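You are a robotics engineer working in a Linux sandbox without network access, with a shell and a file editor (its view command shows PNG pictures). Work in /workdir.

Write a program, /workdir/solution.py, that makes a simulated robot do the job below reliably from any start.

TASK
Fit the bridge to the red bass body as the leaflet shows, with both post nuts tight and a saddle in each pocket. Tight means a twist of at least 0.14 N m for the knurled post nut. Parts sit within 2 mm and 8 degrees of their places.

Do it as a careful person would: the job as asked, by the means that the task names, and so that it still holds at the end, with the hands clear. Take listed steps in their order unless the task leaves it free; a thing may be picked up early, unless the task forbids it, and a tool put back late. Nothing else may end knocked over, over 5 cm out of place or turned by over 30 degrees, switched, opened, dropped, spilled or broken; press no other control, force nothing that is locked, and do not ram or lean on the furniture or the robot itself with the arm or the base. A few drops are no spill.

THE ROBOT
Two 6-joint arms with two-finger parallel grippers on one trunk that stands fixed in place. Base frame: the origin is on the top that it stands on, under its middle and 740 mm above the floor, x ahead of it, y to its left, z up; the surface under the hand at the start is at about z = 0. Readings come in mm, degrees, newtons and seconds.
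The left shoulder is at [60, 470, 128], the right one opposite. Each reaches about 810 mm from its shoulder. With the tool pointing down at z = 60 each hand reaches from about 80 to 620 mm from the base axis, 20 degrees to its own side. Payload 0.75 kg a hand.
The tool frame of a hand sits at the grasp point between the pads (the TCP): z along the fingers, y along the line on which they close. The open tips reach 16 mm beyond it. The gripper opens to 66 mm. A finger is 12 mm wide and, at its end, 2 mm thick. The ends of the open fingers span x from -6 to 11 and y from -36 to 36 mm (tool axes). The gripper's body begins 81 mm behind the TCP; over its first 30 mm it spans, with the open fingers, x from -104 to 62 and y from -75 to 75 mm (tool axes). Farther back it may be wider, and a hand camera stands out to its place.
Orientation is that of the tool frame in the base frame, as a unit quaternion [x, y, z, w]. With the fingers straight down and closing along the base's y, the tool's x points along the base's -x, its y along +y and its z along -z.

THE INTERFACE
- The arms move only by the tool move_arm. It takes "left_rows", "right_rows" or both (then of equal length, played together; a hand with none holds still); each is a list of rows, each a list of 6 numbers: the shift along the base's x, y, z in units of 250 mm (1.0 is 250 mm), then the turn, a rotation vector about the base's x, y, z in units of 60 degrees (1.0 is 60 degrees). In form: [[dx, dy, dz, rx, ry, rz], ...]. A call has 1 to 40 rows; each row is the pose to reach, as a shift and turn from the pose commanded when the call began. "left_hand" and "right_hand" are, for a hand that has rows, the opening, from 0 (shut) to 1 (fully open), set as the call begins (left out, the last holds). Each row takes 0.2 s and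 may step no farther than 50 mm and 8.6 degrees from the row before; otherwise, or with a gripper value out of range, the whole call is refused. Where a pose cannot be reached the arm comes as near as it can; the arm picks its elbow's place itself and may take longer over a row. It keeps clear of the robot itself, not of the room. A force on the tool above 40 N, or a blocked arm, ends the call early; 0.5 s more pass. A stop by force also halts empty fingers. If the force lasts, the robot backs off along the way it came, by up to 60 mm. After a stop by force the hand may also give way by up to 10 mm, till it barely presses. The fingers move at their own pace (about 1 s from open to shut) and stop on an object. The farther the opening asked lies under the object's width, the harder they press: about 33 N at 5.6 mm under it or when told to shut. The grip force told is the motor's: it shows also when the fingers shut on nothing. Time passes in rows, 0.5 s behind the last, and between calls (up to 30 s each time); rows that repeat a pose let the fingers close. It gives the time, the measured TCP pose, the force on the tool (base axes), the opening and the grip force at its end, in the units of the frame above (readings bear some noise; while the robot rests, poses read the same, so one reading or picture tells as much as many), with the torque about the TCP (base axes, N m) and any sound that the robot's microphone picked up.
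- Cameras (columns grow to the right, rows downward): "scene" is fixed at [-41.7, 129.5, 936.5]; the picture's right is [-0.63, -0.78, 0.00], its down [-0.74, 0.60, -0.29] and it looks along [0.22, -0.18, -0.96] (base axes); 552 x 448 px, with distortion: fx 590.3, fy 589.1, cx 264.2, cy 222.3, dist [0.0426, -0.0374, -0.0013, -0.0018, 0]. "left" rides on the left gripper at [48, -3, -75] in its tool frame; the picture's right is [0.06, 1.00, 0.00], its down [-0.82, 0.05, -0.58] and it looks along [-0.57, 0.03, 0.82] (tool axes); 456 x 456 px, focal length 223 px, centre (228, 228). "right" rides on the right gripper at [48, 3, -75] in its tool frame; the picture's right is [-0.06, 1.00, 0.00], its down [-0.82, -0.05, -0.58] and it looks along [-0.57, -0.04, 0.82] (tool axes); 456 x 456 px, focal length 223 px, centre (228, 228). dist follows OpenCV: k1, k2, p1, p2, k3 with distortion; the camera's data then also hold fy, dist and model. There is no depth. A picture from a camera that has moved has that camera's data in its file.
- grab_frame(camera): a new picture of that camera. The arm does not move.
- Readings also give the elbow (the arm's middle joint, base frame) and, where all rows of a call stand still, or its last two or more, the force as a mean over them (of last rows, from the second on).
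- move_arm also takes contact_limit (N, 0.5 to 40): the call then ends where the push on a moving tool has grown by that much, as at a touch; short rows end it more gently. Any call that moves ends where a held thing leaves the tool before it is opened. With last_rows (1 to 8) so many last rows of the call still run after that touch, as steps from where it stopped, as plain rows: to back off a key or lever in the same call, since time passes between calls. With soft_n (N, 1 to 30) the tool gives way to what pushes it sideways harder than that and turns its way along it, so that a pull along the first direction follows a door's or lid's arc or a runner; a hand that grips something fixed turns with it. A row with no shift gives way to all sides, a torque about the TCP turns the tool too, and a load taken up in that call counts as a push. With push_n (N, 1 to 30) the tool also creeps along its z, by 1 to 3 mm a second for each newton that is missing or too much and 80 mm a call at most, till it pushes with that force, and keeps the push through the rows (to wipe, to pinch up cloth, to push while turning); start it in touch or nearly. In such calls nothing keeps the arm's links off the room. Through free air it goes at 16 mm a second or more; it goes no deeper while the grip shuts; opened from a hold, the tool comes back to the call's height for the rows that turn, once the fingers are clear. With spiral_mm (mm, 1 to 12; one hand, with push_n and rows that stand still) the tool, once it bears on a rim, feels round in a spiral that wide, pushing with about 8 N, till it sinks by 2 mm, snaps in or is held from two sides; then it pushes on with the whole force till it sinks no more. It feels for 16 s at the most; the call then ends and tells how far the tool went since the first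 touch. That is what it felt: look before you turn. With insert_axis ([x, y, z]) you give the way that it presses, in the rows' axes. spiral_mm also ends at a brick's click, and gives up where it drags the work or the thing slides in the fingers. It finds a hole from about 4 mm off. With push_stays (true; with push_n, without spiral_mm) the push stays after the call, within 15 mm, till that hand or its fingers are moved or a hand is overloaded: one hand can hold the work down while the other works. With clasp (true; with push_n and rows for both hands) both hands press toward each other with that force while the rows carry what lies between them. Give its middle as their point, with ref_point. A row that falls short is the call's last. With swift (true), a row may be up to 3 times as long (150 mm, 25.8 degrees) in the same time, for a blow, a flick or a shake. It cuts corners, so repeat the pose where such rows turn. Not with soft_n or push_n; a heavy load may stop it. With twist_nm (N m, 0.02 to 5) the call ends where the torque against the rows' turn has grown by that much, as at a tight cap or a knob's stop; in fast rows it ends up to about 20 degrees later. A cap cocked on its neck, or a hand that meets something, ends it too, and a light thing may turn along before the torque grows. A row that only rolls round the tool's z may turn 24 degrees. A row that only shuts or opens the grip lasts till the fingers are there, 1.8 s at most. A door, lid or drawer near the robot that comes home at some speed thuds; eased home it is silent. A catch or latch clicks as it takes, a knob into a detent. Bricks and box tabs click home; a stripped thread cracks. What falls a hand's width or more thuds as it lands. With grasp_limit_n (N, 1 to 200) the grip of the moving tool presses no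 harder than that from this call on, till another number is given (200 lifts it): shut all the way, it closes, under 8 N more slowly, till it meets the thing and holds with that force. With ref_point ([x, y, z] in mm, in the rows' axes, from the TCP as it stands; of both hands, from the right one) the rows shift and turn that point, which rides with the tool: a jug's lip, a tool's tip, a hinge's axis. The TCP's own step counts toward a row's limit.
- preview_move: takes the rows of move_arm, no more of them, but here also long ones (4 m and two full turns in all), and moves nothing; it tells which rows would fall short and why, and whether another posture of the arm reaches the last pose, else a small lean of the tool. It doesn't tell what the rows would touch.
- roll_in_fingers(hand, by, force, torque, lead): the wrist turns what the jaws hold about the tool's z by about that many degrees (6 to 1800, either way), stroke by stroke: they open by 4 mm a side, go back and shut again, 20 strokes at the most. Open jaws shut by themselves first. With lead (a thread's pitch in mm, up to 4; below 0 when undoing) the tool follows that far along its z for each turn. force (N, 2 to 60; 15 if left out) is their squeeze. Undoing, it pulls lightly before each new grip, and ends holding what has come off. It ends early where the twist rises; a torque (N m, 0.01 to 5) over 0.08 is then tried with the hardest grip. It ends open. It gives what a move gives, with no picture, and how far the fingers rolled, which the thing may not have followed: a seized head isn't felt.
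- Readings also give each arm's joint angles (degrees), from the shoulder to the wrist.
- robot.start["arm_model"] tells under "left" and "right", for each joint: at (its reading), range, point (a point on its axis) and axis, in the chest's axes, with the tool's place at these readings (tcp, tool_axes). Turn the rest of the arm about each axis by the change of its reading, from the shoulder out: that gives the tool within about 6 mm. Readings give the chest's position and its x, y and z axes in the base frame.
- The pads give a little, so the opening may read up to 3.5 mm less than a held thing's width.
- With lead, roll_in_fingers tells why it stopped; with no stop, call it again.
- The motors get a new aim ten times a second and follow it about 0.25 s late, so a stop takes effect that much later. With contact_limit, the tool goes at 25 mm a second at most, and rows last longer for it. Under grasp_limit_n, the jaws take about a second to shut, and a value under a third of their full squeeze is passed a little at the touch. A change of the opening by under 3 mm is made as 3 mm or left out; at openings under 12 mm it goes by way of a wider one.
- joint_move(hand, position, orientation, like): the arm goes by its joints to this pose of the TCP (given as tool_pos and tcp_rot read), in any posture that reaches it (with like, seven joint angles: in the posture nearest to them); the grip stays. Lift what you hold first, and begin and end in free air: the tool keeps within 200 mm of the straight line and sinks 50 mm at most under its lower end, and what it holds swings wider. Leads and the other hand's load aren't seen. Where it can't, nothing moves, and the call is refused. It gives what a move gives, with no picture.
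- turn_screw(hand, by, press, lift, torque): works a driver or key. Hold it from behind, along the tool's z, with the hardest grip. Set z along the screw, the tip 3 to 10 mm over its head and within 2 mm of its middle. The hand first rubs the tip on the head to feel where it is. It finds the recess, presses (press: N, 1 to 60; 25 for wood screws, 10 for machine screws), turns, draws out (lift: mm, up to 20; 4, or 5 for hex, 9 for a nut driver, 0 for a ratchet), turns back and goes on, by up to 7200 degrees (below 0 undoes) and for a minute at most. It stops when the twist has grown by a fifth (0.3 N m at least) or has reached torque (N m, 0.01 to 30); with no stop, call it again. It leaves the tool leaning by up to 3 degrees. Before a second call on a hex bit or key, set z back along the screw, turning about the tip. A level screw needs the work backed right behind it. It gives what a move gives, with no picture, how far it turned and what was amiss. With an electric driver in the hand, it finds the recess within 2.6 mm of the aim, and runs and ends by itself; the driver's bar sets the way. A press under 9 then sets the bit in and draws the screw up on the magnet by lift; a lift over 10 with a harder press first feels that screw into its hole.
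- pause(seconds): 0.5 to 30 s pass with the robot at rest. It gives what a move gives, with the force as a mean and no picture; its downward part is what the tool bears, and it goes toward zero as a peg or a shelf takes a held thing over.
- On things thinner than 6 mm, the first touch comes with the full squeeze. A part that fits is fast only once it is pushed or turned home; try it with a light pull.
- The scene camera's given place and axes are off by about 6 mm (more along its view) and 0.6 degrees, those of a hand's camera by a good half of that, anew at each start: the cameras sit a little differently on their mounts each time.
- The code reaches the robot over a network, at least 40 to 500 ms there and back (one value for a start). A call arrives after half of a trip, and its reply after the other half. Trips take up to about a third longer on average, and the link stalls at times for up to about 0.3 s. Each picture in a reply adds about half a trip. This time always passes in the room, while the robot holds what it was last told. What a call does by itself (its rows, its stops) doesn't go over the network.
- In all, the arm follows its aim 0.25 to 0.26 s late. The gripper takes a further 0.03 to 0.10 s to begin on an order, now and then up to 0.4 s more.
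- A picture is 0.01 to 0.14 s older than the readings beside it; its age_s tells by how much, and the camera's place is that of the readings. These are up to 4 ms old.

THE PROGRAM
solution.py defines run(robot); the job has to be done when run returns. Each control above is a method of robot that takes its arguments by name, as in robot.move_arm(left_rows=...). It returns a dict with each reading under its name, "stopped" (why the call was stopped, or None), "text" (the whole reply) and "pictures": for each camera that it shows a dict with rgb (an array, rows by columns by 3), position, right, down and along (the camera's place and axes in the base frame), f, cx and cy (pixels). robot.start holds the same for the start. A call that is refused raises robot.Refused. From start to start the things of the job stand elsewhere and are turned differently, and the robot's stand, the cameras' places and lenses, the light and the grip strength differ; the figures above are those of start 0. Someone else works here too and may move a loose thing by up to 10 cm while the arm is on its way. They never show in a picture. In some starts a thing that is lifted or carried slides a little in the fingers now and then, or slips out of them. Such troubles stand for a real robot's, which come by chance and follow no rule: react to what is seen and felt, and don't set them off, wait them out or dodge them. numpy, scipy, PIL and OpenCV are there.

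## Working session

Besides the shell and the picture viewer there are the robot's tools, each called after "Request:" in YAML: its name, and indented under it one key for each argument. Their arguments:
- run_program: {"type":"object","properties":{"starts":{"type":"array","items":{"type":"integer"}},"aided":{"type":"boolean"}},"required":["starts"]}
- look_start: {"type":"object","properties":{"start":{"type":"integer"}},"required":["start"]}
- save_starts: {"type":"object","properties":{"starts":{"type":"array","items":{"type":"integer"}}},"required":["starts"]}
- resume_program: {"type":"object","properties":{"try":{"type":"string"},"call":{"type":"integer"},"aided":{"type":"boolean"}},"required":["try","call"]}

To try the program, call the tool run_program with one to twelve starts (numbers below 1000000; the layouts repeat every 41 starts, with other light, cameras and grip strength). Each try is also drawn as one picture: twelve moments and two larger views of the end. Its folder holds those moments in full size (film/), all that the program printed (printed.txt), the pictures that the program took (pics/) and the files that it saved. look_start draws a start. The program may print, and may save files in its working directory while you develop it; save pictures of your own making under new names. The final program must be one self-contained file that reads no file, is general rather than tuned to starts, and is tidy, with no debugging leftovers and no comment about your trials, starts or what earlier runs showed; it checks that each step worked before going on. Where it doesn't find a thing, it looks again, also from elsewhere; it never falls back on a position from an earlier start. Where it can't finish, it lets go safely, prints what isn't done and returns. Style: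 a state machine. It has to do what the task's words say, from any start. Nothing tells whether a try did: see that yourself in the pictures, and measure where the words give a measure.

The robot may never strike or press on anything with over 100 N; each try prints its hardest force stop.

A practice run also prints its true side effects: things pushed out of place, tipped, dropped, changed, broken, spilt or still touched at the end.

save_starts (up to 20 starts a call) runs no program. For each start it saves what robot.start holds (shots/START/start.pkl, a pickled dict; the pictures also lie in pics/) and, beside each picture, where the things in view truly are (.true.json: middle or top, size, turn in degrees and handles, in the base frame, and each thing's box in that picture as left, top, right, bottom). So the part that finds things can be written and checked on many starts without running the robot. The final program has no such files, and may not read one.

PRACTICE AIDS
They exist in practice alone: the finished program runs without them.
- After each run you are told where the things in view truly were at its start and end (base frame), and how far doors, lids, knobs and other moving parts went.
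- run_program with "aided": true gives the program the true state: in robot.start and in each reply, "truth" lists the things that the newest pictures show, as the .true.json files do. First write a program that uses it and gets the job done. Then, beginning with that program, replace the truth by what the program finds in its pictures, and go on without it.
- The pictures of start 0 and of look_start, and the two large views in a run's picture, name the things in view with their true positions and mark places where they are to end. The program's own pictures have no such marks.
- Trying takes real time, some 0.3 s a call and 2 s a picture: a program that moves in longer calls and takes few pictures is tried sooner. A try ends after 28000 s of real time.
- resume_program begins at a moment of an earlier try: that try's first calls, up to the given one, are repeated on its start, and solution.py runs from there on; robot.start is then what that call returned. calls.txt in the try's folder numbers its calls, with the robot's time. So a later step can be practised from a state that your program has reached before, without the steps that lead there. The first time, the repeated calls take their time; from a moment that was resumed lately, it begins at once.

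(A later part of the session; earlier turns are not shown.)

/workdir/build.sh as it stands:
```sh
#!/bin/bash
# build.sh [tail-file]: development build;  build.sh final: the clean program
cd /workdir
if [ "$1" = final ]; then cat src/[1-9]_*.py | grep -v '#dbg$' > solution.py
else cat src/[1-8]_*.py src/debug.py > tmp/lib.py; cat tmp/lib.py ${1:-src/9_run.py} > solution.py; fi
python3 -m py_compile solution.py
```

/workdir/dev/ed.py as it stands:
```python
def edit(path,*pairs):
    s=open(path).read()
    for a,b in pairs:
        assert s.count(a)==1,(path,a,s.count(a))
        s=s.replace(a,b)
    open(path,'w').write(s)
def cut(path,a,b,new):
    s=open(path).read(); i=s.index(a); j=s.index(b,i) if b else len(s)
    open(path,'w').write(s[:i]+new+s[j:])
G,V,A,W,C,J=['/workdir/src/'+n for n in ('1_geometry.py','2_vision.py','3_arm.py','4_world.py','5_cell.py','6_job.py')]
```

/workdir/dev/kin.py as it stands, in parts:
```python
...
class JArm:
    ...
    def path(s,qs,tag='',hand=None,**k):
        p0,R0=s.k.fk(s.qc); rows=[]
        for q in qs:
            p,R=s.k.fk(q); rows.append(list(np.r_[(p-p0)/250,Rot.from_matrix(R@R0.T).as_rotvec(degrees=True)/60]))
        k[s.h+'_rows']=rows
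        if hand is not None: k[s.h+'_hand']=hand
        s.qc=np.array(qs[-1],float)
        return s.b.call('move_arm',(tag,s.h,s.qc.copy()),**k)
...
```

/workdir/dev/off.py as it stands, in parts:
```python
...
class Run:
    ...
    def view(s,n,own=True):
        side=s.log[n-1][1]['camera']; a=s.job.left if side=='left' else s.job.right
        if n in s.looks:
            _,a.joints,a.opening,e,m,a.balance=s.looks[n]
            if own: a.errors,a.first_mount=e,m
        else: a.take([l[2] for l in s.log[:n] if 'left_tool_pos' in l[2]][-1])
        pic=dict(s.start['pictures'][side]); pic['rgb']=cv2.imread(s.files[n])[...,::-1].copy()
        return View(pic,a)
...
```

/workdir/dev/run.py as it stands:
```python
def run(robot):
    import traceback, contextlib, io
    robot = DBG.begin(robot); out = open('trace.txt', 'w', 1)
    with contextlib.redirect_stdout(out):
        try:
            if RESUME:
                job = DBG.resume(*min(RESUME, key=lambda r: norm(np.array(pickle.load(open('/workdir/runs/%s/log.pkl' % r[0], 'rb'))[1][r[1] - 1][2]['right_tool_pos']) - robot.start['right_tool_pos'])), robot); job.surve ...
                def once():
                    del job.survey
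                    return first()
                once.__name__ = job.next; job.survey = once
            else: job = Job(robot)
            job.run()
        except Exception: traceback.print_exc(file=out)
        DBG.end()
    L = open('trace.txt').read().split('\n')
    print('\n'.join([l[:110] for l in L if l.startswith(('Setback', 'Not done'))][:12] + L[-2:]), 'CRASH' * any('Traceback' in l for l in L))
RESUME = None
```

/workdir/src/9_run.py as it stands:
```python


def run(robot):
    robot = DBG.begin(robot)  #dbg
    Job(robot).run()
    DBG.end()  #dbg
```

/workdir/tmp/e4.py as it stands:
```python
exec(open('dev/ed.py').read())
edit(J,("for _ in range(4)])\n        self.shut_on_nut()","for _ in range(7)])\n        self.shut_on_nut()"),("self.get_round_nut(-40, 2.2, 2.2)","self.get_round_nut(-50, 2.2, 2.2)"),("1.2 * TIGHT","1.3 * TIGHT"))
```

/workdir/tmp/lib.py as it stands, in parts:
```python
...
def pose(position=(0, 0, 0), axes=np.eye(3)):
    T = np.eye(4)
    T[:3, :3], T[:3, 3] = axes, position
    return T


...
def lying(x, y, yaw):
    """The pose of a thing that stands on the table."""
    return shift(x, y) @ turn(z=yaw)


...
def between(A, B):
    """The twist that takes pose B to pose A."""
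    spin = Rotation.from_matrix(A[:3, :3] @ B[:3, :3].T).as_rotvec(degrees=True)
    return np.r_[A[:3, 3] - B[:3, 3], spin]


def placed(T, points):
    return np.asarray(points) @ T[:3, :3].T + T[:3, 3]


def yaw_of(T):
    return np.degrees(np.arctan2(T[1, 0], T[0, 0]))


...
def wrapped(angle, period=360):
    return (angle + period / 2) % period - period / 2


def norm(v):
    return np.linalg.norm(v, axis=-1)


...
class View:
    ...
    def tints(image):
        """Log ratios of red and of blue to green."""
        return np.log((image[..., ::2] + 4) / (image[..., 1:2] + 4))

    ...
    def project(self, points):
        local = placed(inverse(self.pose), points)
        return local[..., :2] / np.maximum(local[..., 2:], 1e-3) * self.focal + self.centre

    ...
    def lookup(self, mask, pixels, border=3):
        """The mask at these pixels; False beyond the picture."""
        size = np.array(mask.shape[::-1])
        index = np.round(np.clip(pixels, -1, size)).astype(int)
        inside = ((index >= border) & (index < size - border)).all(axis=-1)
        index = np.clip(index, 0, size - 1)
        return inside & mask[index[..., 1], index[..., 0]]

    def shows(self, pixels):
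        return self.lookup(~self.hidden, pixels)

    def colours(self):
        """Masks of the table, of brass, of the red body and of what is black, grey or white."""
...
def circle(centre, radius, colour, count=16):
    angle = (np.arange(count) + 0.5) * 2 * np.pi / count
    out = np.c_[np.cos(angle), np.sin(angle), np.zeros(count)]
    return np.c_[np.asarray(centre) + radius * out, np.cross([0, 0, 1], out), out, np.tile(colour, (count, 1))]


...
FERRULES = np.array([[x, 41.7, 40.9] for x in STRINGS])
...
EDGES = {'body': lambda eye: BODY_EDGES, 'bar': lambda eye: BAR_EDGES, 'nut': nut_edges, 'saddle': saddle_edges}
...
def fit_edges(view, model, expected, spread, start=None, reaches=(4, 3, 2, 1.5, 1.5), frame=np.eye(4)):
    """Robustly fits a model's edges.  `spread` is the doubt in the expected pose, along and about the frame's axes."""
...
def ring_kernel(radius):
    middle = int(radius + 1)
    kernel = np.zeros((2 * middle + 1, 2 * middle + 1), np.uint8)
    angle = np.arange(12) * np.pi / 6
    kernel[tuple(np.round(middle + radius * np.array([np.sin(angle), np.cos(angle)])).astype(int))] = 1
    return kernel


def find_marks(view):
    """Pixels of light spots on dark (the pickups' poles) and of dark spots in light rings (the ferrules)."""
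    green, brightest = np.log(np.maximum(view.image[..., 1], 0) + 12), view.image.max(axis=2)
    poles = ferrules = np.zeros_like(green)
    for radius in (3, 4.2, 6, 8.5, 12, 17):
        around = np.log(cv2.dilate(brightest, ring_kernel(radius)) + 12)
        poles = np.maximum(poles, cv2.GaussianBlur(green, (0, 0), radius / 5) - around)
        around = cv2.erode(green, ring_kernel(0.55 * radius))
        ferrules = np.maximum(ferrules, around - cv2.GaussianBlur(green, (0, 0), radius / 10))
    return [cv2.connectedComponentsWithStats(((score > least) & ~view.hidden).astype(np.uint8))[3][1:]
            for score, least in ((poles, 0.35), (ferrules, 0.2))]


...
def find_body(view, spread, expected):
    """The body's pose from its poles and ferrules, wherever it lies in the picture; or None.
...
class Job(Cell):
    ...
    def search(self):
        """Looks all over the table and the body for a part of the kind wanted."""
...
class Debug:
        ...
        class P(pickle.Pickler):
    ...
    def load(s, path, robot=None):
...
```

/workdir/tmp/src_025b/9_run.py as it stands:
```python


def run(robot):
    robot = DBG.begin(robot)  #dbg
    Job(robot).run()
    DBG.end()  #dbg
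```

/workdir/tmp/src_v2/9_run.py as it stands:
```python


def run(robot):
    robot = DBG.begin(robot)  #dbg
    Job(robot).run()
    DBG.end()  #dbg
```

```bash
cd /workdir; sed -n 1,60p runs/044_start28/trace.txt | cut -c1-200; cat dev/off.py; cat dev/pic.py; cat src/debug.py
```

```text
#0 == survey 
#9 fingers right 104 0.95 [-2.41  1.19 -1.65]
#9 fingers right 102 0.93 [-2.85  1.17 -0.64]
#9 fingers right 104 0.95 [-2.88  1.16 -0.5 ]
#9 fingers right 110 1.0 [-2.89  1.18 -0.4 ]
#18 fingers left 98 0.89 [-1.94  0.45 -0.1 ]
#18 fingers left 106 0.96 [-1.89  0.5   0.72]
#18 fingers left 108 0.98 [-1.92  0.53  0.88]
#18 fingers left 98 0.89 [-1.86  0.57  0.82]
Setback: the body is not in sight
#25 == recover 
#25 == survey 
#33 fingers right 101 0.92 [-0.02  0.05 -0.03]
#33 fingers right 106 0.96 [ 0.02  0.01 -0.13]
#33 fingers right 102 0.93 [-0.   -0.02 -0.04]
#33 fingers right 110 1.0 [-0.    0.    0.09]
#33 body right 167 0.95 [374.51  12.43   2.49   0.5   -0.03   1.65]
#33 body right 119 0.93 [374.85  12.71  -2.54  -0.2   -0.12   1.39]
#33 body right 114 0.89 [383.17   8.31  -2.22  -0.18  -1.08  -0.46]
#42 fingers left 101 0.92 [-0.01 -0.03  0.04]
#42 fingers left 108 0.98 [-0.02 -0.02 -0.02]
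#42 fingers left 107 0.97 [-0.06  0.    0.15]
#42 fingers left 106 0.96 [-0.03  0.04 -0.03]
#44 body left 171 0.97 [377.11  -5.21   3.38  -2.82   0.21  -0.97]
#47 body right 161 0.91 [375.84  11.16  -1.26  -0.64   0.81   0.62]
#49 body right 146 0.87 [377.61  12.8   -0.23  -0.15  -0.01   0.62]
#51 body right 138 0.78 [377.51   8.92  -6.73  -3.85   0.66   0.56]
left errors [ 0.15 -0.25  0.54 -1.53  1.84  1.49  0.03 -0.36  0.11 -0.   -0.   -0.01 -0.14  0.09 -0.01]
right errors [ 0.62  0.1  -0.13 -0.52  0.07  1.57 -0.03  0.36 -0.12 -0.02 -0.01 -0.01  0.1  -0.28  0.01]
body [376.87  13.77   0.6 ] parts [('saddle', 448, 280, 0), ('saddle', 427, 200, 0), ('saddle', 265, 127, 0), ('saddle', 221, 206, 0), ('bar', 335, 201, 7), ('nut', 51, 92, 0), ('nut', 477, 231, 0)]
chi [('rbo', 1.8), ('rbo', 1.6), ('rbo', 2.9), ('lbo', 1.2), ('rbo', 1.2), ('rbo', 0.5)]
#53 == choose 
#53 == approach 0
#53 plan bar left 0.0 True [338.02 201.24  17.7    0.    -0.     7.24]
#56 measure bar 235 0.95 0.95 [335.39 200.85   0.1    0.24   0.02   7.08] ('TRUE', [343.0, 199.0, 5.0], -83.0, 0)
#56 plan bar left 0.1 True [338.37 201.2   17.8   -0.    -0.     7.08]
#56 == grasp 0
#58 measure bar 221 0.93 0.93 [335.46 200.83   0.17   0.27   0.24   7.26] 
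#59   land [ 0.17  0.23  0.6  -0.15 -0.01 -0.09] [ 0.4 -0.3 -0.7]
#60 measure bar 209 0.89 0.89 [335.35 200.85   0.2    0.23   0.24   7.22] 
#60 grasp off [ 0.28  0.27  0.57 -0.15 -0.01 -0.04]
#63 in hand 191 0.86 0.86 change [-0.05  0.06  0.06 -0.23 -0.37  0.04] at [ 3.22  0.06 18.33] width 27.9
#63 == fit_bar 0
#65 in hand 183 0.83 0.83 change [ 0.01  0.07 -0.07 -0.29 -0.13 -0.02] at [ 3.23  0.13 18.27] width 27.9
#65 site 92 1.0 [-0.46 -1.3   0.54 -0.22  0.05 -0.09]
#65 part from place [-0.23  1.   37.63  0.39 -0.1   0.02] ('TRUE', [383.0, 11.0, 90.0], -90.0, 0)
#67   land [-0.03 -0.44 -0.2   0.16 -0.02  0.05] [-2.7  4.  -4.1]
#68 in hand 185 0.84 0.84 change [-0.01  0.   -0.08 -0.08  0.15  0.03] at [ 3.22  0.13 18.19] width 27.9
#68 site 78 0.99 [ 0.14 -0.21  0.16 -0.25 -0.03 -0.03]
#68 part from place [-0.11  0.67 21.22  0.27  0.25  0.04] ('TRUE', [383.0, 11.0, 73.0], -90.0, 0)
#69 pressed [ 0.  0. 13.] [ 0.74 -1.51 16.78] [ 5.7 -9.2  3.2]
#70 pressed [-0.52  1.06 13.  ] [-0.19  0.34 11.67] [ 5.7 -8.3 -0.8]
#71 in hand 186 0.84 0.84 change [ 0.04 -0.01 -0.   -0.06  0.23  0.16] at [ 3.26  0.13 18.19] width 27.9
#71 site 74 0.99 [-0.16  0.02  0.13 -0.24 -0.02  0.03]
#71 part from place [-0.06  0.31 11.54  0.08  0.25 -0.09] ('TRUE', [383.0, 11.0, 64.0], -90.0, 1)
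#73 pressed [ 0.  0. -1.] [ 0.3  -0.98  1.27] [ 4.9 -7.  -0.2]
#74 in hand 167 0.76 0.76 change [-0.18  0.04  0.13 -0.09  0.   -0.03] at [ 3.08  0.17 18.32] width 27.9
#74 site 71 0.99 [ 0.09 -0.13 -0.02 -0.25 -0.05  0.05]
#74 part from place [ 0.41 -0.81  1.16 -0.18 -0.06 -0.05] ('TRUE', [383.0, 10.0, 53.0], -90.0, 1)
#74 == inspect 0
# offline access to a run:  r=Run('010_start0'); v=r.view(call)
exec(open('/workdir/tmp/lib.py').read())
import json,glob
sys.path.insert(0,'/workdir/dev'); from mont import mont
class Run:
    def __init__(s,d,st=None):
        s.d=d='/workdir/runs/'+d; L=pickle.load(open(d+'/log.pkl','rb'))
        if isinstance(L,list): s.start=pickle.load(open('/workdir/shots/%d/start.pkl'%(int(d.split('start')[1])),'rb')); s.log=L; s.looks={}
        else: s.start,s.log,s.looks=L
        if 'arm_model' not in s.start or not {'right','left'}<=set(s.start.get('pictures',{})): s.start=pickle.load(open('/workdir/shots/%d/start.pkl'%(int(d.split('start')[1])%41),'rb'))
        s.job=Job(s); g=[i+1 for i,l in enumerate(s.log) if l[0]=='grab_frame']
        f=sorted(glob.glob(d+'/pics/*.png'),key=lambda p:int(os.path.basename(p).split('_')[0]))
        s.files=dict(zip(g,f[len(f)-len(g):])); s.grabs=g
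    def view(s,n,own=True):
        side=s.log[n-1][1]['camera']; a=s.job.left if side=='left' else s.job.right
        if n in s.looks:
            _,a.joints,a.opening,e,m,a.balance=s.looks[n]
            if own: a.errors,a.first_mount=e,m
        else: a.take([l[2] for l in s.log[:n] if 'left_tool_pos' in l[2]][-1])
        pic=dict(s.start['pictures'][side]); pic['rgb']=cv2.imread(s.files[n])[...,::-1].copy()
        return View(pic,a)
def bundle(items,model,g0,gsig,rounds=(3,2,1.5,1.5,1.5)):
    """items: dict(view,X,sig,key); model(g,item,eye)->edges with a fixed count"""
    g=np.array(g0,float); keys=sorted({it['key'] for it in items},key=str); x=np.zeros((len(keys),6)); G=len(g)
    sig=np.array([[it['sig'] for it in items if it['key']==k][0] for k in keys],float)
    for reach in rounds:
        R=[];J=[];W0=[]
        for it in items:
            k=keys.index(it['key']); X=it['Xf']=moved(it['X'],x[k]); v=it['view']; eye=it.setdefault('eye',placed(inverse(X),v.pose[:3,3])); E=model(g,it,eye)
            f,n,st,sh=find_edges(v,X,E,reach); P=placed(X,E[:,:3]); r=((f-v.project(P))*n).sum(1); j=np.zeros((len(r),G+6*len(keys)))
            j[:,G+6*k:G+6*k+6]=pixel_slopes(v,X,P,n)
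            for i in range(G): j[:,i]=((v.project(placed(X,model(g+1e-3*np.eye(G)[i],it,eye)[:,:3]))-v.project(P))*n).sum(1)/1e-3
            R.append(r);J.append(j);W0.append(np.clip((st-2)/6,0,1)); it['fit']=Fit(X,np.eye(6),0,0); DBG.fit(v,it['fit'],P,(st>3)&(np.abs(r)<.6),sh); it['r']=r; it['st']=st
        r,J,w0=np.concatenate(R),np.vstack(J),np.concatenate(W0); z=np.r_[g,x.ravel()]; z0=np.r_[g0,0*x.ravel()]; W=np.diag(1/np.r_[gsig,sig.ravel()]**2); d=0*z
        for k in range(4):
            rr=r-J@d; w=4*w0/(1+(rr/max(.45,reach*.45/(1+k)))**2)**2; H=J.T@(J*w[:,None])+W; d=d+np.linalg.solve(H,J.T@(w*rr)-W@(z+d-z0))
        g=(z+d)[:G]; x=(z+d)[G:].reshape(-1,6)
    print('g',g,'\nsd',np.sqrt(np.diag(np.linalg.inv(H)))[:G],'rms',np.sqrt((w*rr**2).sum()/w.sum()).round(3))
    return g,dict(zip(keys,x))
def picture(view,fits,half=None):
    DBG.show(view,fits,'',half); return DBG.image
# pic.py run cols scale call|file ...   -> /tmp/m.png
import sys,os,pickle,glob
sys.path.insert(0,'/workdir/dev'); from mont import mont
d='/workdir/runs/'+sys.argv[1]; log=pickle.load(open(d+'/log.pkl','rb'))[1]
g=[i+1 for i,l in enumerate(log) if l[0]=='grab_frame']
f=sorted(glob.glob(d+'/pics/*.png'),key=lambda p:int(os.path.basename(p).split('_')[0])); files=dict(zip(g,f[len(f)-len(g):]))
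L=[]
for a in sys.argv[4:]: L+= [files[int(a)]] if a.isdigit() else sorted(glob.glob(d+'/'+a))
mont('/tmp/m.png',int(sys.argv[2]),float(sys.argv[3]),L)

# ------------------------------------------------------------------ development only
import pickle, os, sys, time
np.set_printoptions(precision=2, suppress=True, linewidth=200)
class Logged:
    def __init__(s, robot): s._r = robot; s.start = robot.start; s.Refused = robot.Refused; s.n = 0; s.log = []
    def __getattr__(s, name):
        if name.startswith('_'): raise AttributeError(name)
        f = getattr(s._r, name)
        def call(**k):
            o = f(**k); s.n += 1
            s.log.append((name, {a: b for a, b in k.items()}, {a: b for a, b in o.items() if a != 'pictures'}))
            if name not in ('grab_frame', 'preview_move') and (o.get('stopped') or name != 'move_arm' or set(k) & {'push_n', 'spiral_mm', 'twist_nm'}):
                print('   #%d' % s.n, name, {a: b for a, b in k.items() if 'rows' not in a}, 'stopped:', o.get('stopped'), '|', ' '.join(l for l in o['text'].split('\n') if 'sound' in l or 'heard' in l))
            elif 'sound' in o.get('text', ''): print('   #%d' % s.n, 'SOUND', [l for l in o['text'].split('\n') if 'sound' in l])
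            return o
        return call
    def __reduce__(s): return (int, (0,))
class Debug:
    robot = None; fits = {}; count = 0; quiet = False
    def note(s, *a):
        if not s.quiet: print('#%d' % (s.robot.n if s.robot else 0), *a)
    def fit(s, view, fit, points, good, shown):
        if len(s.fits) > 1500: del s.fits[next(iter(s.fits))]
        s.fits[id(fit.covariance)] = (fit.covariance, view.project(points), good, shown)
    looks = {}
    def look(s, arm):
        s.looks[s.robot.n] = (arm.side, arm.joints, arm.opening, arm.errors, arm.first_mount, arm.balance)
    def landing(s, arm):
        s.last_landing = between(arm.true_pose(arm.joints), arm.true_pose(arm.aim))
    def show(s, view, fits, name, half=None, sc=None):
        fits = [f for f in ([fits] if isinstance(fits, Fit) else fits) if id(f.covariance) in s.fits]
        U = np.vstack([s.fits[id(f.covariance)][1][s.fits[id(f.covariance)][3]] for f in fits] + [np.zeros((0, 2))])
        if not len(U): U = np.array([[0, 0], [456, 456.]])
        lo, hi = U.min(0), U.max(0); half = half or int(max(40, (hi - lo).max() / 2 + 15)); c = ((lo + hi) / 2).astype(int)
        sc = 300 / half / 2 * (1.5 if half > 70 else 1)
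        im = cv2.copyMakeBorder((255 * (view.rgb[..., ::-1] / 255.) ** .75).astype(np.uint8), half, half, half, half, 0)[c[1]:c[1] + 2 * half, c[0]:c[0] + 2 * half]
        im = cv2.resize(im, None, fx=sc, fy=sc, interpolation=cv2.INTER_CUBIC)
        for f in fits:
            _, uv, good, shown = s.fits[id(f.covariance)]
            for u, g, sh in zip(uv - c + half, good, shown):
                if sh: cv2.circle(im, tuple(np.round(((u + .5) * sc - .5) * 16).astype(int)), 13, (255, 255, 0) if g else (255, 0, 255), -1, cv2.LINE_AA, 4)
        if s.robot is None: s.image = im; return
        os.makedirs('dbg', exist_ok=True); s.count += 1
        cv2.imwrite('dbg/%03d_%s.png' % (s.robot.n, name), im)
    def world(s, job):
        for a in job.arms: print(a.side, 'errors', a.errors)
        print('body', between(job.body.pose, np.eye(4))[PLANAR], 'parts', [(p.kind, *np.round(between(p.pose, np.eye(4))[PLANAR]).astype(int).tolist()) for p in job.parts])
        print('chi', [(x.arm.side[0] + x.thing.kind[:2], round(float(norm(Calibration.linearise(x)[0])), 1)) for x in job.calibration.sightings if x.thing.kind == 'body' or norm(Calibration.linearise(x)[0]) > 2])
        h = job.terrain.height; im = cv2.applyColorMap((255 * np.sqrt(np.minimum(h, 265) / 265)).astype(np.uint8), cv2.COLORMAP_VIRIDIS)
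        im = cv2.resize(im.transpose(1, 0, 2)[::-1], None, fx=2, fy=2, interpolation=cv2.INTER_NEAREST)
        for p in job.parts:
            for x, y, z, r in carried(p.pose, part_hull(p.kind)):
                cv2.circle(im, (int((x + 100) / 2), int((480 - y) / 2)), int(r / 2), {'bar': (255, 255, 255), 'nut': (0, 0, 255), 'saddle': (0, 255, 255)}[p.kind], -1)
        cv2.imwrite('terrain.png', im)
    def state(s, job, state):
        print('#%d' % s.robot.n, '==', state.__name__, job.slots.index(job.slot) if job.slot else '')
        job.next = state.__name__
        s.checkpoint(job, job.next)
    def checkpoint(s, job, name):
        import copy
        j = copy.copy(job); j.__dict__.pop('survey', None); j.__dict__.pop('survey_', None)
        if j.terrain is not None:
            j.terrain = copy.copy(j.terrain); j.terrain.distance = None
        os.makedirs('ck', exist_ok=True)
        class P(pickle.Pickler):
            def persistent_id(self, o):
                return o.__name__ if isinstance(o, type) and globals().get(o.__name__) is o and o.__module__ == __name__ else None
        import gzip
        with gzip.open('ck/%03d_%s.pkl' % (s.robot.n, name), 'wb', 1) as f: P(f, protocol=1).dump(j)
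    def load(s, path, robot=None):
        import gzip
        class U(pickle.Unpickler):
            def persistent_load(self, name): return globals().get(name, Job)
        with gzip.open(path, 'rb') as f: j = U(f).load()
        if j.terrain.built and j.body: j.terrain.build(j.body.pose, j.slots)
        j.robot = robot
        for a in j.arms: a.robot = robot
        return j
    def truth(s, job):
        T = s.robot.log[-1][2].get('truth') if s.robot else None
        if not T: return ''
        bar = [t for t in T if t['name'] == 'bridge bar']; c = job.fitter.tool[:3, 3]
        t = min(T, key=lambda t: norm(np.array(t['centre']) - c))
        return 'TRUE', t['centre'], t['yaw'], t['tilt']
    def resume(s, run, call, robot):
        import glob
        robot.n = call
        return s.load(sorted(glob.glob('/workdir/runs/%s/ck/%03d_*.pkl' % (run, call)), key=os.path.getmtime)[-1], robot)
    def begin(s, robot):
        s.robot = Logged(robot); s.t0 = time.time(); return s.robot
    def end(s):
        pickle.dump((s.robot.start, s.robot.log, s.looks), open('log.pkl', 'wb')); print('calls', s.robot.n, 'real s', round(time.time() - s.t0), 'cpu', round(time.process_time()))
DBG = Debug()
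```

```bash
cd /workdir; python3 - <<'E'
import pickle
L=pickle.load(open('runs/044_start28/log.pkl','rb'))[1]
print([i+1 for i,l in enumerate(L[:52]) if l[0]=='grab_frame'])
E
python3 dev/pic.py 044_start28 4 0.8 2 5 7 9 12 14 16 18 20 22 25 27
```

```text
[3, 5, 7, 9, 12, 14, 16, 18, 21, 23, 25, 27, 29, 31, 33, 36, 38, 40, 42, 44, 47, 49, 51]Traceback (most recent call last):
  File "/workdir/dev/pic.py", line 8, in <module>
    for a in sys.argv[4:]: L+= [files[int(a)]] if a.isdigit() else sorted(glob.glob(d+'/'+a))
                                ~~~~~^^^^^^^^
KeyError: 2
```

```bash
cd /workdir; python3 dev/pic.py 044_start28 4 0.8 3 5 7 9 12 14 16 18 21 23 25 27
```

```text
(no output)
```

View /tmp/m.png

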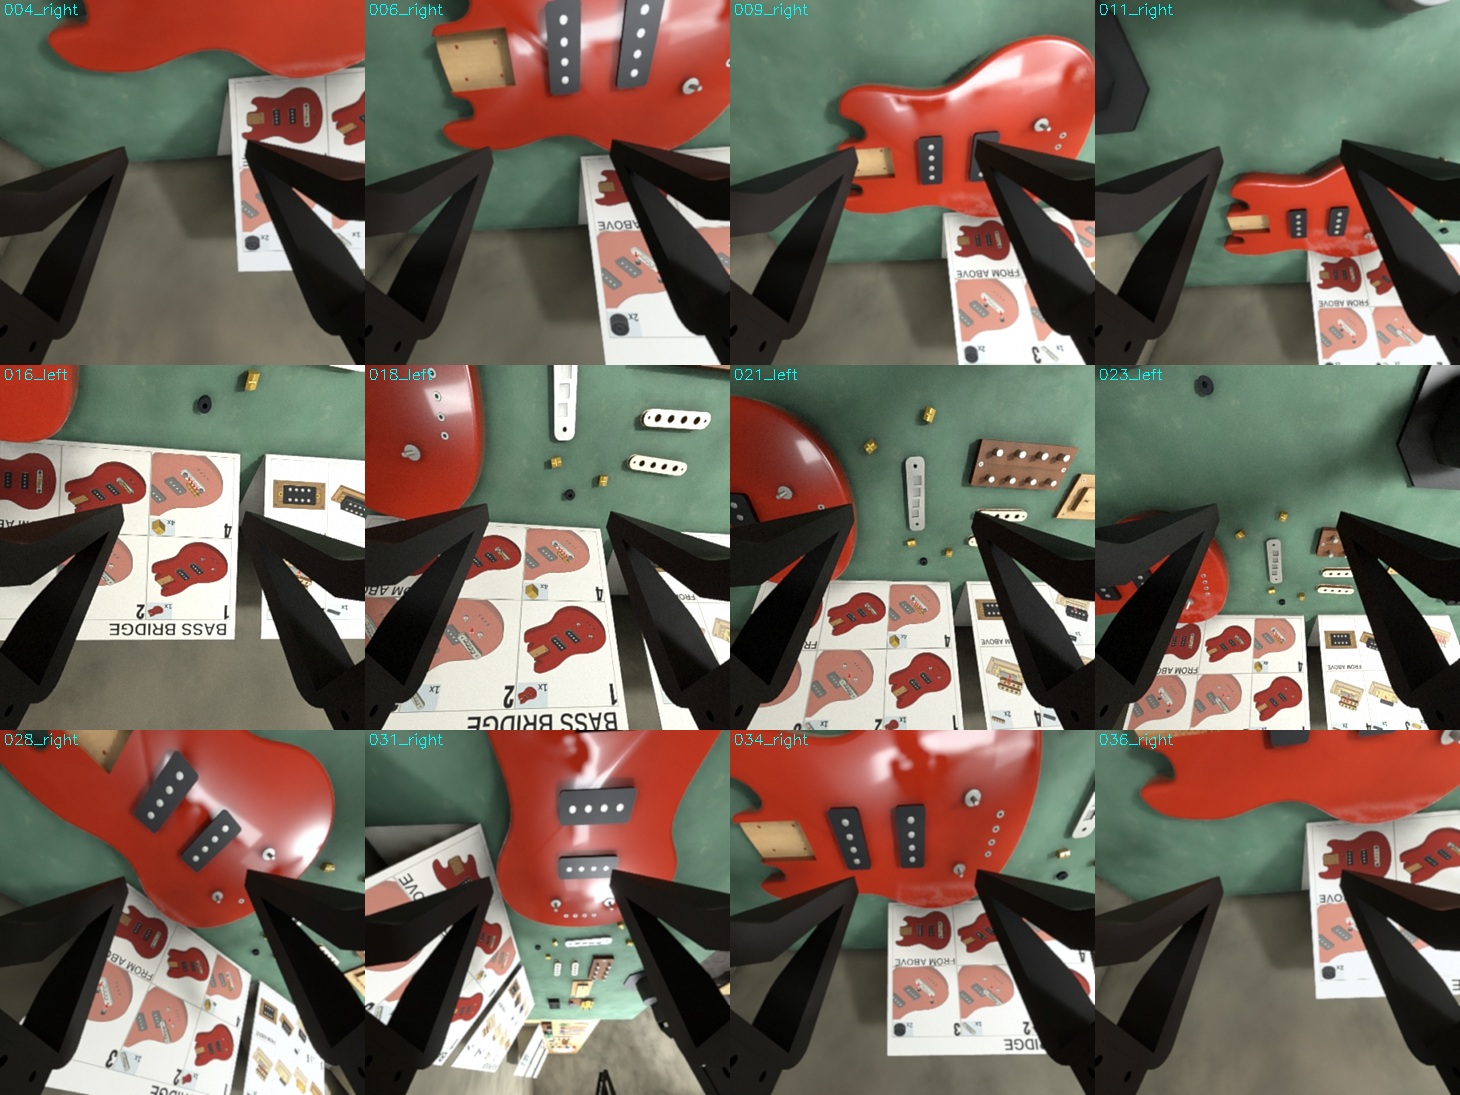

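```bash
cd /workdir; ./build.sh dev/run.py; python3 - <<'E'
exec(open('dev/off.py').read())
r=Run('044_start28')
for n in (21,23,25,5,7):
    v=r.view(n)
    poles,fer=find_marks(v)
    on_red = cv2.blur(v.colours().red.astype(np.float32), (101, 101)) > 0.05
    print(n,len(poles),len(fer), 'on red', v.lookup(on_red,poles).sum(), v.lookup(on_red,fer).sum())
    X=find_body(v,[30,30,15,5,5,20],None); print(None if X is None else between(X,np.eye(4)))
    if n==25:
        print(np.round(poles[v.lookup(on_red,poles)]).tolist()); print(np.round(fer[v.lookup(on_red,fer)]).tolist())
        print(v.project(placed(lying(376,12,1),FERRULES)))
        im=cv2.resize(v.rgb[40:220,250:400,::-1],None,fx=5,fy=5,interpolation=cv2.INTER_CUBIC); cv2.imwrite('/tmp/m.png',im)
E
```

```text
21 8 28 on red 8 8
None
23 8 37 on red 7 12
None
25 8 20 on red 8 6
None
[[226.0, 111.0], [144.0, 114.0], [226.0, 130.0], [149.0, 133.0], [227.0, 146.0], [154.0, 149.0], [158.0, 163.0], [228.0, 161.0]]
[[303.0, 86.0], [338.0, 105.0], [79.0, 119.0], [36.0, 120.0], [55.0, 150.0], [104.0, 160.0]]
[[338.15 104.66]
 [332.27 123.38]
 [327.02 140.09]
 [322.3  155.11]]
5 8 10 on red 7 5
None
7 4 8 on red 4 3
None
```

View /tmp/m.png

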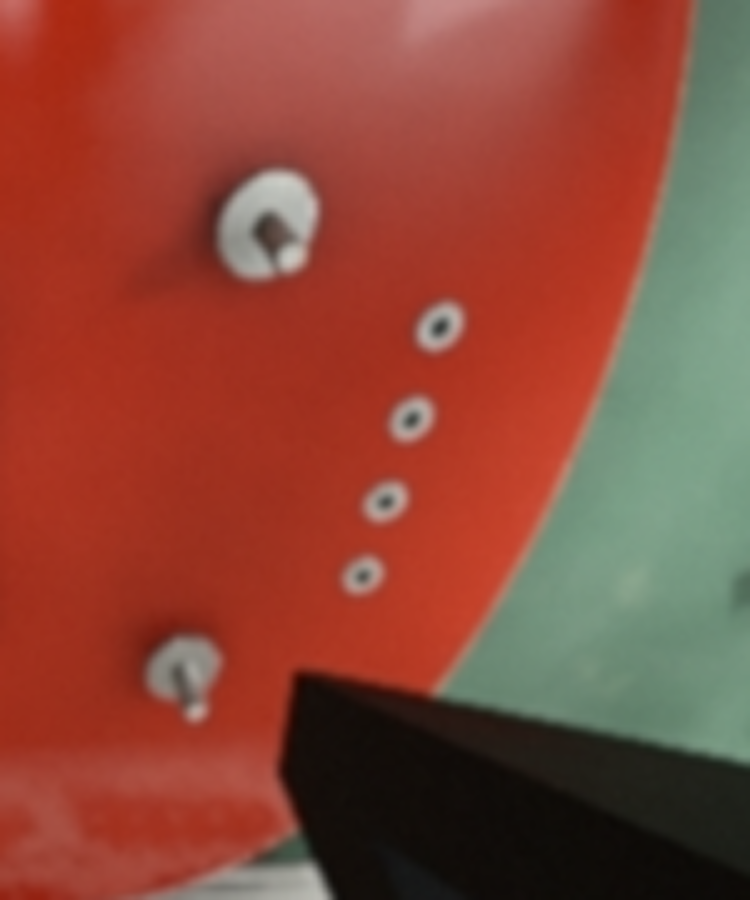

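```bash
cd /workdir; cat > dev/bodytest.py <<'E'
exec(open('dev/off.py').read())
import re
from collections import Counter
old=find_marks
def new(view):
    green, brightest = np.log(np.maximum(view.image[..., 1], 0) + 12), view.image.max(axis=2)
    poles = ferrules = np.zeros_like(green)
    for radius in (3, 4.2, 6, 8.5, 12, 17):
        spot = cv2.GaussianBlur(green, (0, 0), radius / 5)
        poles = np.maximum(poles, spot - np.log(cv2.dilate(brightest, ring_kernel(radius)) + 12))
        around = cv2.erode(green, ring_kernel(0.55 * radius))
        ferrules = np.maximum(ferrules, around - cv2.GaussianBlur(green, (0, 0), radius / 10))
        if radius < 7:
            ferrules = np.maximum(ferrules, spot - cv2.dilate(green, ring_kernel(radius)))
    return [cv2.connectedComponentsWithStats(((score > least) & ~view.hidden).astype(np.uint8))[3][1:]
            for score, least in ((poles, 0.35), (ferrules, 0.2))]
C=Counter()
for d in sorted(glob.glob('runs/0[34]*_start*'))[::-1][:26]:
    t=open(d+'/trace.txt').read() if os.path.exists(d+'/trace.txt') else ''
    m=re.search(r'^body \[([^\]]*)\]',t,re.M); e=re.search(r'#(\d+) == choose',t)
    if not m or not t.startswith('#0 == survey') or not os.path.exists(d+'/log.pkl'): continue
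    B=np.array(m.group(1).split(),float); r=Run(os.path.basename(d)); out=[]
    for n in r.grabs:
        if n>int(e.group(1)): break
        v=r.view(n); s=''
        for name,f in (('old',old),('new',new)):
            find_marks=f
            X=find_body(v,[30,30,15,5,5,20],None); k='-'
            if X is not None:
                fit=fit_edges(v,EDGES['body'],X,[30,30,15,5,5,20],reaches=(2,1.5,1.5))
                if fit.share>.85 and fit.matched>=70:
                    k='+' if norm(fit.pose[:2,3]-B[:2])<45 and abs(wrapped(yaw_of(fit.pose)-B[2]))<10 else 'X'
            C[name,k]+=1; s+=k
        out.append(s)
    print(d,' '.join(out))
print(C)
E
python3 dev/bodytest.py
```

```text
runs/044_start9 -- ++ ++ -- -- -- -- -- ++ ++ ++ ++ --
runs/044_start28 -- -- -- -- -- -- -- -- -- -- -+ -- ++ -- -- -- -- -- -- ++ -+ -+ -+ --
runs/044_start17 -- -- ++ -- -- -- -- -- ++ -+ ++ -- --
runs/044_start10 -- -- ++ -- -- -- -- -- ++ -+ ++ +- -+
runs/040_start7 -- ++ ++ -+ -- -- -- -- ++ ++ ++ ++ ++ ++ -- -- --
runs/040_start34 -- ++ -- -+ -- -- -- -- ++ ++ ++ ++ -+ --
runs/040_start28 -- -- -- -- -- -- -- -- -- -- ++ ++ -+ -+ -+ --
runs/040_start21 -- ++ -- -+ -- -- -- -- ++ ++ ++ ++ ++
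runs/040_start17 -- -- ++ -- -- -- -- -- ++ -+ ++ +- --
runs/040_start10 -- -- +X -- -- -- -- -- ++ -+ ++ ++ -+
runs/035_start4 -- -- ++ -+ -- -- -- -- ++ ++ ++ ++ ++ ++ -+ -- --
runs/035_start2 -- -- ++ ++ -- -- -- -- ++ ++ ++ ++ ++ ++ -+ -- --
runs/035_start13 -- -- +- -- -- -- -- -- -+ -- ++ ++ -+
runs/035_start0 -- -- ++ -- -- -- -- -- ++ ++ ++ ++ ++ ++ ++ -- --
runs/034_start34 -- ++ -- -+ -- -- -- -- ++ ++ ++ ++ -+ --
runs/034_start21 -- ++ -- -+ -- -- -- -- ++ ++ ++ ++ -+
runs/031_start34 -- ++ -- -+ -- -- -- -- ++ ++ ++ ++ -+ --
Counter({('old', '-'): 169, ('new', '-'): 144, ('new', '+'): 109, ('old', '+'): 85, ('new', 'X'): 1})
```

```bash
cd /workdir; python3 - <<'E'
s=open('dev/bodytest.py').read()
a=s.index('def new(view)'); b=s.index('C=Counter()')
s=s[:a]+'''def new(view):
    green, brightest = np.log(np.maximum(view.image[..., 1], 0) + 12), view.image.max(axis=2)
    redness = view.tints(view.image)[..., 0].copy()
    poles = ferrules = np.zeros_like(green)
    for radius in (3, 4.2, 6, 8.5, 12, 17):
        around = np.log(cv2.dilate(brightest, ring_kernel(radius)) + 12)
        poles = np.maximum(poles, cv2.GaussianBlur(green, (0, 0), radius / 5) - around)
        around = cv2.erode(green, ring_kernel(0.55 * radius))
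        ferrules = np.maximum(ferrules, around - cv2.GaussianBlur(green, (0, 0), radius / 10))
        if radius < 7:
            around = cv2.erode(redness, ring_kernel(radius))
            ferrules = np.maximum(ferrules, (around - cv2.GaussianBlur(redness, (0, 0), radius / 4)) / 2)
    return [cv2.connectedComponentsWithStats(((score > least) & ~view.hidden).astype(np.uint8))[3][1:]
            for score, least in ((poles, 0.35), (ferrules, 0.2))]
'''+s[b:]
open('dev/bodytest.py','w').write(s)
E
python3 dev/bodytest.py
```

```text
runs/044_start9 -- ++ ++ -- -- -- -- -- ++ ++ ++ ++ --
runs/044_start28 -- -- -- -- -- -- -- -- -- -- -+ -- ++ -- -- -- -- -- -- ++ -+ -+ -+ --
runs/044_start17 -- -- ++ -- -- -- -- -- ++ -- ++ -- --
runs/044_start10 -- -- ++ -- -- -- -- -- ++ -- ++ ++ -+
runs/040_start7 -- ++ ++ -+ -- -- -- -- ++ ++ ++ ++ ++ ++ -- -- --
runs/040_start34 -- ++ -- -+ -- -- -- -- ++ ++ ++ ++ -+ --
runs/040_start28 -- -- -- -- -- -- -- -- -- -- ++ ++ -+ -+ -+ --
runs/040_start21 -- ++ -- -+ -- -- -- -- ++ ++ ++ ++ ++
runs/040_start17 -- -- ++ -- -- -- -- -- ++ -- ++ +- --
runs/040_start10 -- -- +X -- -- -- -- -- ++ -- ++ ++ -+
runs/035_start4 -- -- ++ -+ -- -- -- -- ++ ++ ++ ++ ++ ++ -+ -- --
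runs/035_start2 -- -- ++ ++ -- -- -- -- ++ ++ ++ ++ ++ ++ -+ -- --
runs/035_start13 -- -- ++ -- -- -- -- -- -+ -- ++ ++ -+
runs/035_start0 -- -- ++ -- -- -- -- -- ++ ++ ++ ++ ++ ++ ++ -- --
runs/034_start34 -- ++ -- -+ -- -- -- -- ++ ++ ++ ++ -+ --
runs/034_start21 -- ++ -- -+ -- -- -- -- ++ ++ ++ ++ -+
runs/031_start34 -- ++ -- -+ -- -- -- -- ++ ++ ++ ++ -+ --
Counter({('old', '-'): 169, ('new', '-'): 146, ('new', '+'): 107, ('old', '+'): 85, ('new', 'X'): 1})
```

```bash
cd /workdir; python3 - <<'E'
s=open('dev/bodytest.py').read(); exec(s[:s.index('C=Counter()')])
r=Run('040_start10'); n=r.grabs[2]; v=r.view(n)
ims=[]
for f in (old,new):
    find_marks=f
    X=find_body(v,[30,30,15,5,5,20],None); fit=fit_edges(v,EDGES['body'],X,[30,30,15,5,5,20],reaches=(2,1.5,1.5)); print(between(fit.pose,np.eye(4)),fit.matched,fit.share)
    im=v.rgb[...,::-1].copy(); p,q=f(v)
    for u in p: cv2.circle(im,tuple(np.round(u).astype(int)),6,(0,255,255),1)
    for u in q: cv2.circle(im,tuple(np.round(u).astype(int)),5,(255,255,0),1)
    ims.append(cv2.resize(im,None,fx=1.5,fy=1.5))
cv2.imwrite('/tmp/m.png',np.hstack(ims))
E
```

```text
[ 292.2  -281.49    0.47    3.47    5.27   -2.81] 135 0.9712230215827338
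[ 291.99 -280.98    1.12    3.5     5.35   -2.8 ] 134 0.9640287769784173
```

View /tmp/m.png

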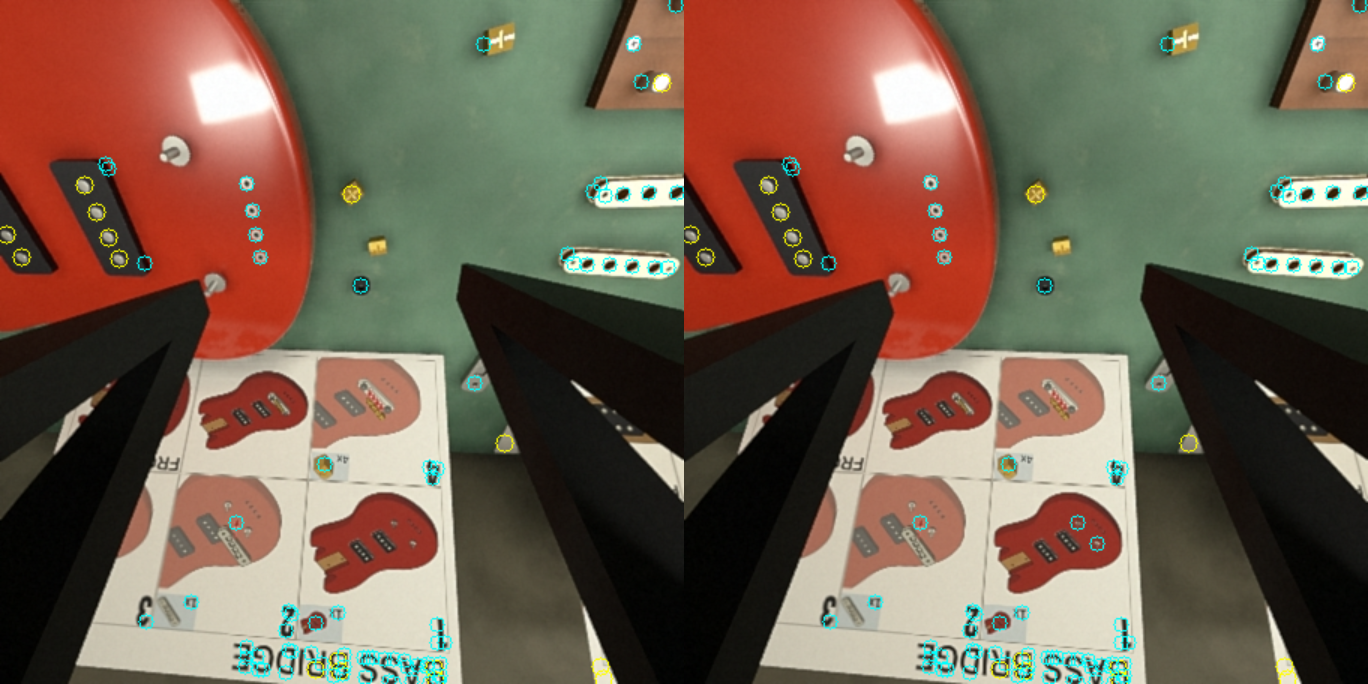

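```bash
cd /workdir; python3 - <<'E'
exec(open('dev/ed.py').read())
edit(V,('''    """Pixels of light spots on dark (the pickups' poles) and of dark spots in light rings (the ferrules)."""
    green, brightest = np.log(np.maximum(view.image[..., 1], 0) + 12), view.image.max(axis=2)
''','''    """Pixels of the pickups' poles (light on dark) and of the ferrules (dark in a light ring, or grey on red)."""
    green, brightest = np.log(view.image[..., 1] + 12), view.image.max(axis=2)
    redness = view.tints(view.image)[..., 0].copy()
'''),('''        ferrules = np.maximum(ferrules, around - cv2.GaussianBlur(green, (0, 0), radius / 10))
''','''        ferrules = np.maximum(ferrules, around - cv2.GaussianBlur(green, (0, 0), radius / 10))
        if radius < 7:
            around = cv2.erode(redness, ring_kernel(radius))
            ferrules = np.maximum(ferrules, (around - cv2.GaussianBlur(redness, (0, 0), radius / 4)) / 2)
'''))
E
./build.sh dev/run.py; cat > dev/outline.py <<'E'
exec(open('dev/off.py').read())
import re
xs=np.arange(-190,191,1.); ys=np.arange(-380,121,1.); G=np.stack(np.meshgrid(xs,ys,indexing='ij'),-1)
Z=(3,10,20,30,36,40); out={z:np.zeros(G.shape[:2]) for z in Z}; cnt={z:np.zeros(G.shape[:2]) for z in Z}; red=np.zeros(G.shape[:2])
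for d in sorted(glob.glob('runs/0[34]*_start*'))[::-1][:26]:
    t=open(d+'/trace.txt').read() if os.path.exists(d+'/trace.txt') else ''
    e=re.search(r'#(\d+) == choose',t)
    if not e or not t.startswith('#0 == survey') or not os.path.exists(d+'/log.pkl'): continue
    r=Run(os.path.basename(d))
    for n in r.grabs:
        if n>int(e.group(1)): break
        v=r.view(n); X=find_body(v,[30,30,15,5,5,20],None)
        if X is None: continue
        fit=fit_edges(v,EDGES['body'],X,[30,30,15,5,5,20],reaches=(2,1.5,1.5))
        if fit.share<.9 or fit.matched<130: continue
        c=v.colours(); tab=ndimage.binary_erosion(c.table)
        for z in Z:
            px=v.project(placed(fit.pose,np.concatenate([G,np.full(G.shape[:2]+(1,),z)],-1)))
            out[z]+=v.lookup(tab,px); cnt[z]+=v.shows(px)
            if z==40: red+=v.lookup(c.red,px)
pickle.dump((xs,ys,out,cnt,red),open('tmp/outline.pkl','wb'))
ims=[np.clip(out[z]/np.maximum(cnt[z],1)*255*2,0,255).astype(np.uint8) for z in (3,20,36)]+[(red/np.maximum(cnt[40],1)*255).astype(np.uint8)]
cv2.imwrite('/tmp/m.png',np.vstack([np.hstack(ims[:2]),np.hstack(ims[2:])]))
E
python3 dev/outline.py
```

```text
(no output)
```

View /tmp/m.png

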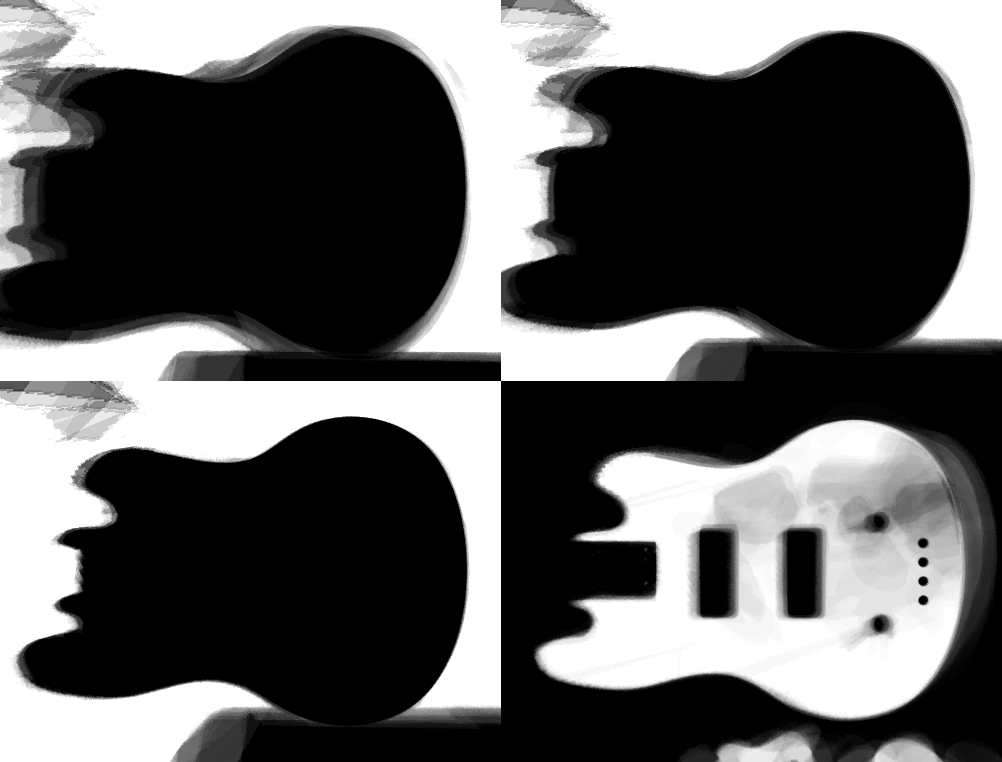

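```bash
cd /workdir; python3 - <<'E'
import pickle,numpy as np,cv2
from scipy import ndimage
xs,ys,out,cnt,red=pickle.load(open('tmp/outline.pkl','rb'))
for z in (20,30,36,40):
    m=out[z]/np.maximum(cnt[z],1)<0.15
    print(z,'y at x=0',ys[m[190]][-1],'x at y=-30',xs[m[:,350]][0], 'x at y=50', xs[m[:,430]][[0]])
m=(out[36]/np.maximum(cnt[36],1)<0.2)
r=ndimage.binary_fill_holes(ndimage.binary_closing(red/np.maximum(cnt[40],1)>0.5,iterations=3))
r=ndimage.binary_dilation(r,iterations=5); r[150:230,55:170]=True
lab,_=ndimage.label(r); m&=lab==lab[190,380]
m=ndimage.binary_opening(m,iterations=2)
c=max(cv2.findContours(m.astype(np.uint8),cv2.RETR_EXTERNAL,cv2.CHAIN_APPROX_NONE)[0],key=len)
p=cv2.approxPolyDP(c,1.8,True)[:,0]; P=np.c_[xs[p[:,1]],ys[p[:,0]]].astype(int); print(len(P),P.tolist())
im=cv2.cvtColor((red/np.maximum(cnt[40],1)*255).astype(np.uint8),cv2.COLOR_GRAY2BGR); im=cv2.resize(im,None,fx=2,fy=2); cv2.polylines(im,[p*2],True,(0,0,255)); cv2.imwrite('/tmp/m.png',im)
E
grep -n "fingers do not get round\|stopped: [^N]" runs/044_start17/trace.txt runs/044_start28/trace.txt | grep -v twist | cut -c1-160; grep -n "roomiest\|pluck off" runs/044_start17/trace.txt runs/044_start28/trace.txt | cut -c1-200
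```

```text
20 y at x=0 88.0 x at y=-30 -158.0 x at y=50 [-125.]
30 y at x=0 87.0 x at y=-30 -156.0 x at y=50 [-123.]
36 y at x=0 86.0 x at y=-30 -154.0 x at y=50 [-121.]
40 y at x=0 85.0 x at y=-30 -153.0 x at y=50 [-119.]
69 [[-100, 65], [-118, 53], [-135, 35], [-148, 10], [-154, -16], [-154, -43], [-148, -68], [-117, -118], [-109, -141], [-109, -172], [-123, -240], [-123, -255], [-118, -268], [-107, -282], [-98, -289], [-92, -290], [-79, -279], [-67, -262], [-52, -260], [-45, -274], [-40, -313], [-31, -323], [-20, -299], [-12, -301], [-5, -298], [-1, -301], [19, -299], [27, -318], [34, -325], [39, -321], [39, -302], [45, -293], [54, -293], [59, -297], [64, -327], [72, -342], [80, -349], [91, -348], [106, -335], [113, -323], [122, -278], [122, -249], [108, -188], [107, -154], [115, -130], [141, -85], [151, -51], [151, -15], [141, 17], [132, 32], [115, 50], [85, 70], [64, 78], [36, 84], [-20, 86], [-57, 80], [-72, 67], [-63, 43], [-53, 27], [-52, 18], [-61, 10], [-69, 18], [-74, 18], [-81, 24], [-82, 30], [-79, 34], [-84, 45], [-85, 64], [-90, 69]]
runs/044_start17/trace.txt:321:   #495 move_arm {} stopped: stopped in row 5 (right hand): the force on the tool passed its limit at 44 N (the readings are from
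runs/044_start17/trace.txt:452:Setback: the fingers do not get round the saddle
runs/044_start17/trace.txt:481:Setback: the fingers do not get round the saddle
runs/044_start17/trace.txt:503:Setback: the fingers do not get round the saddle
runs/044_start28/trace.txt:104:   #117 move_arm {} stopped: stopped in row 10 (left hand): the force on the tool passed its limit at 40 N (the readings are from
runs/044_start28/trace.txt:658:Setback: the fingers do not get round the saddle
runs/044_start28/trace.txt:681:Setback: the fingers do not get round the saddle
runs/044_start17/trace.txt:391:#552 roomiest 0.8 [12.6  -3.15 74.86  0.   -0.    0.  ]
runs/044_start17/trace.txt:394:#555 pluck off [ 0.64 -0.23 -0.78  0.27 -0.17  0.08] ('TRUE', [337.0, -294.0, 61.0], -89.0, 58)
runs/044_start17/trace.txt:448:#621 roomiest -3.8 [-132.25   58.71   19.24    0.      0.     15.  ]
runs/044_start17/trace.txt:451:#624 pluck off [  0.82 -15.81  11.66   2.69   1.41   1.03] ('TRUE', [192.0, -234.0, 8.0], 87.0, 0)
runs/044_start17/trace.txt:509:#681 roomiest -3.7 [-135.38   60.52   19.06    0.      0.    105.  ]
runs/044_start17/trace.txt:512:#684 pluck off [-0.56 -0.47  0.07  0.25 -0.38  0.09] ('TRUE', [192.0, -234.0, 8.0], 87.0, 0)
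runs/044_start28/trace.txt:135:#151 roomiest 3.9 [ 49.08  22.3   60.67   0.    -0.   -90.  ]
runs/044_start28/trace.txt:139:#155 pluck off [ 0.4   0.12  0.61  0.1  -0.    0.09] ('TRUE', [431.0, 32.0, 49.0], 0.0, 90)
runs/044_start28/trace.txt:687:#979 roomiest -4.0 [   0.78  106.31   18.05   -0.     -0.   -105.  ]
runs/044_start28/trace.txt:692:#984 pluck off [ 0.25  0.91 -0.45 -0.28 -0.27 -0.13] ('TRUE', [378.0, 123.0, 8.0], -138.0, 0)
```

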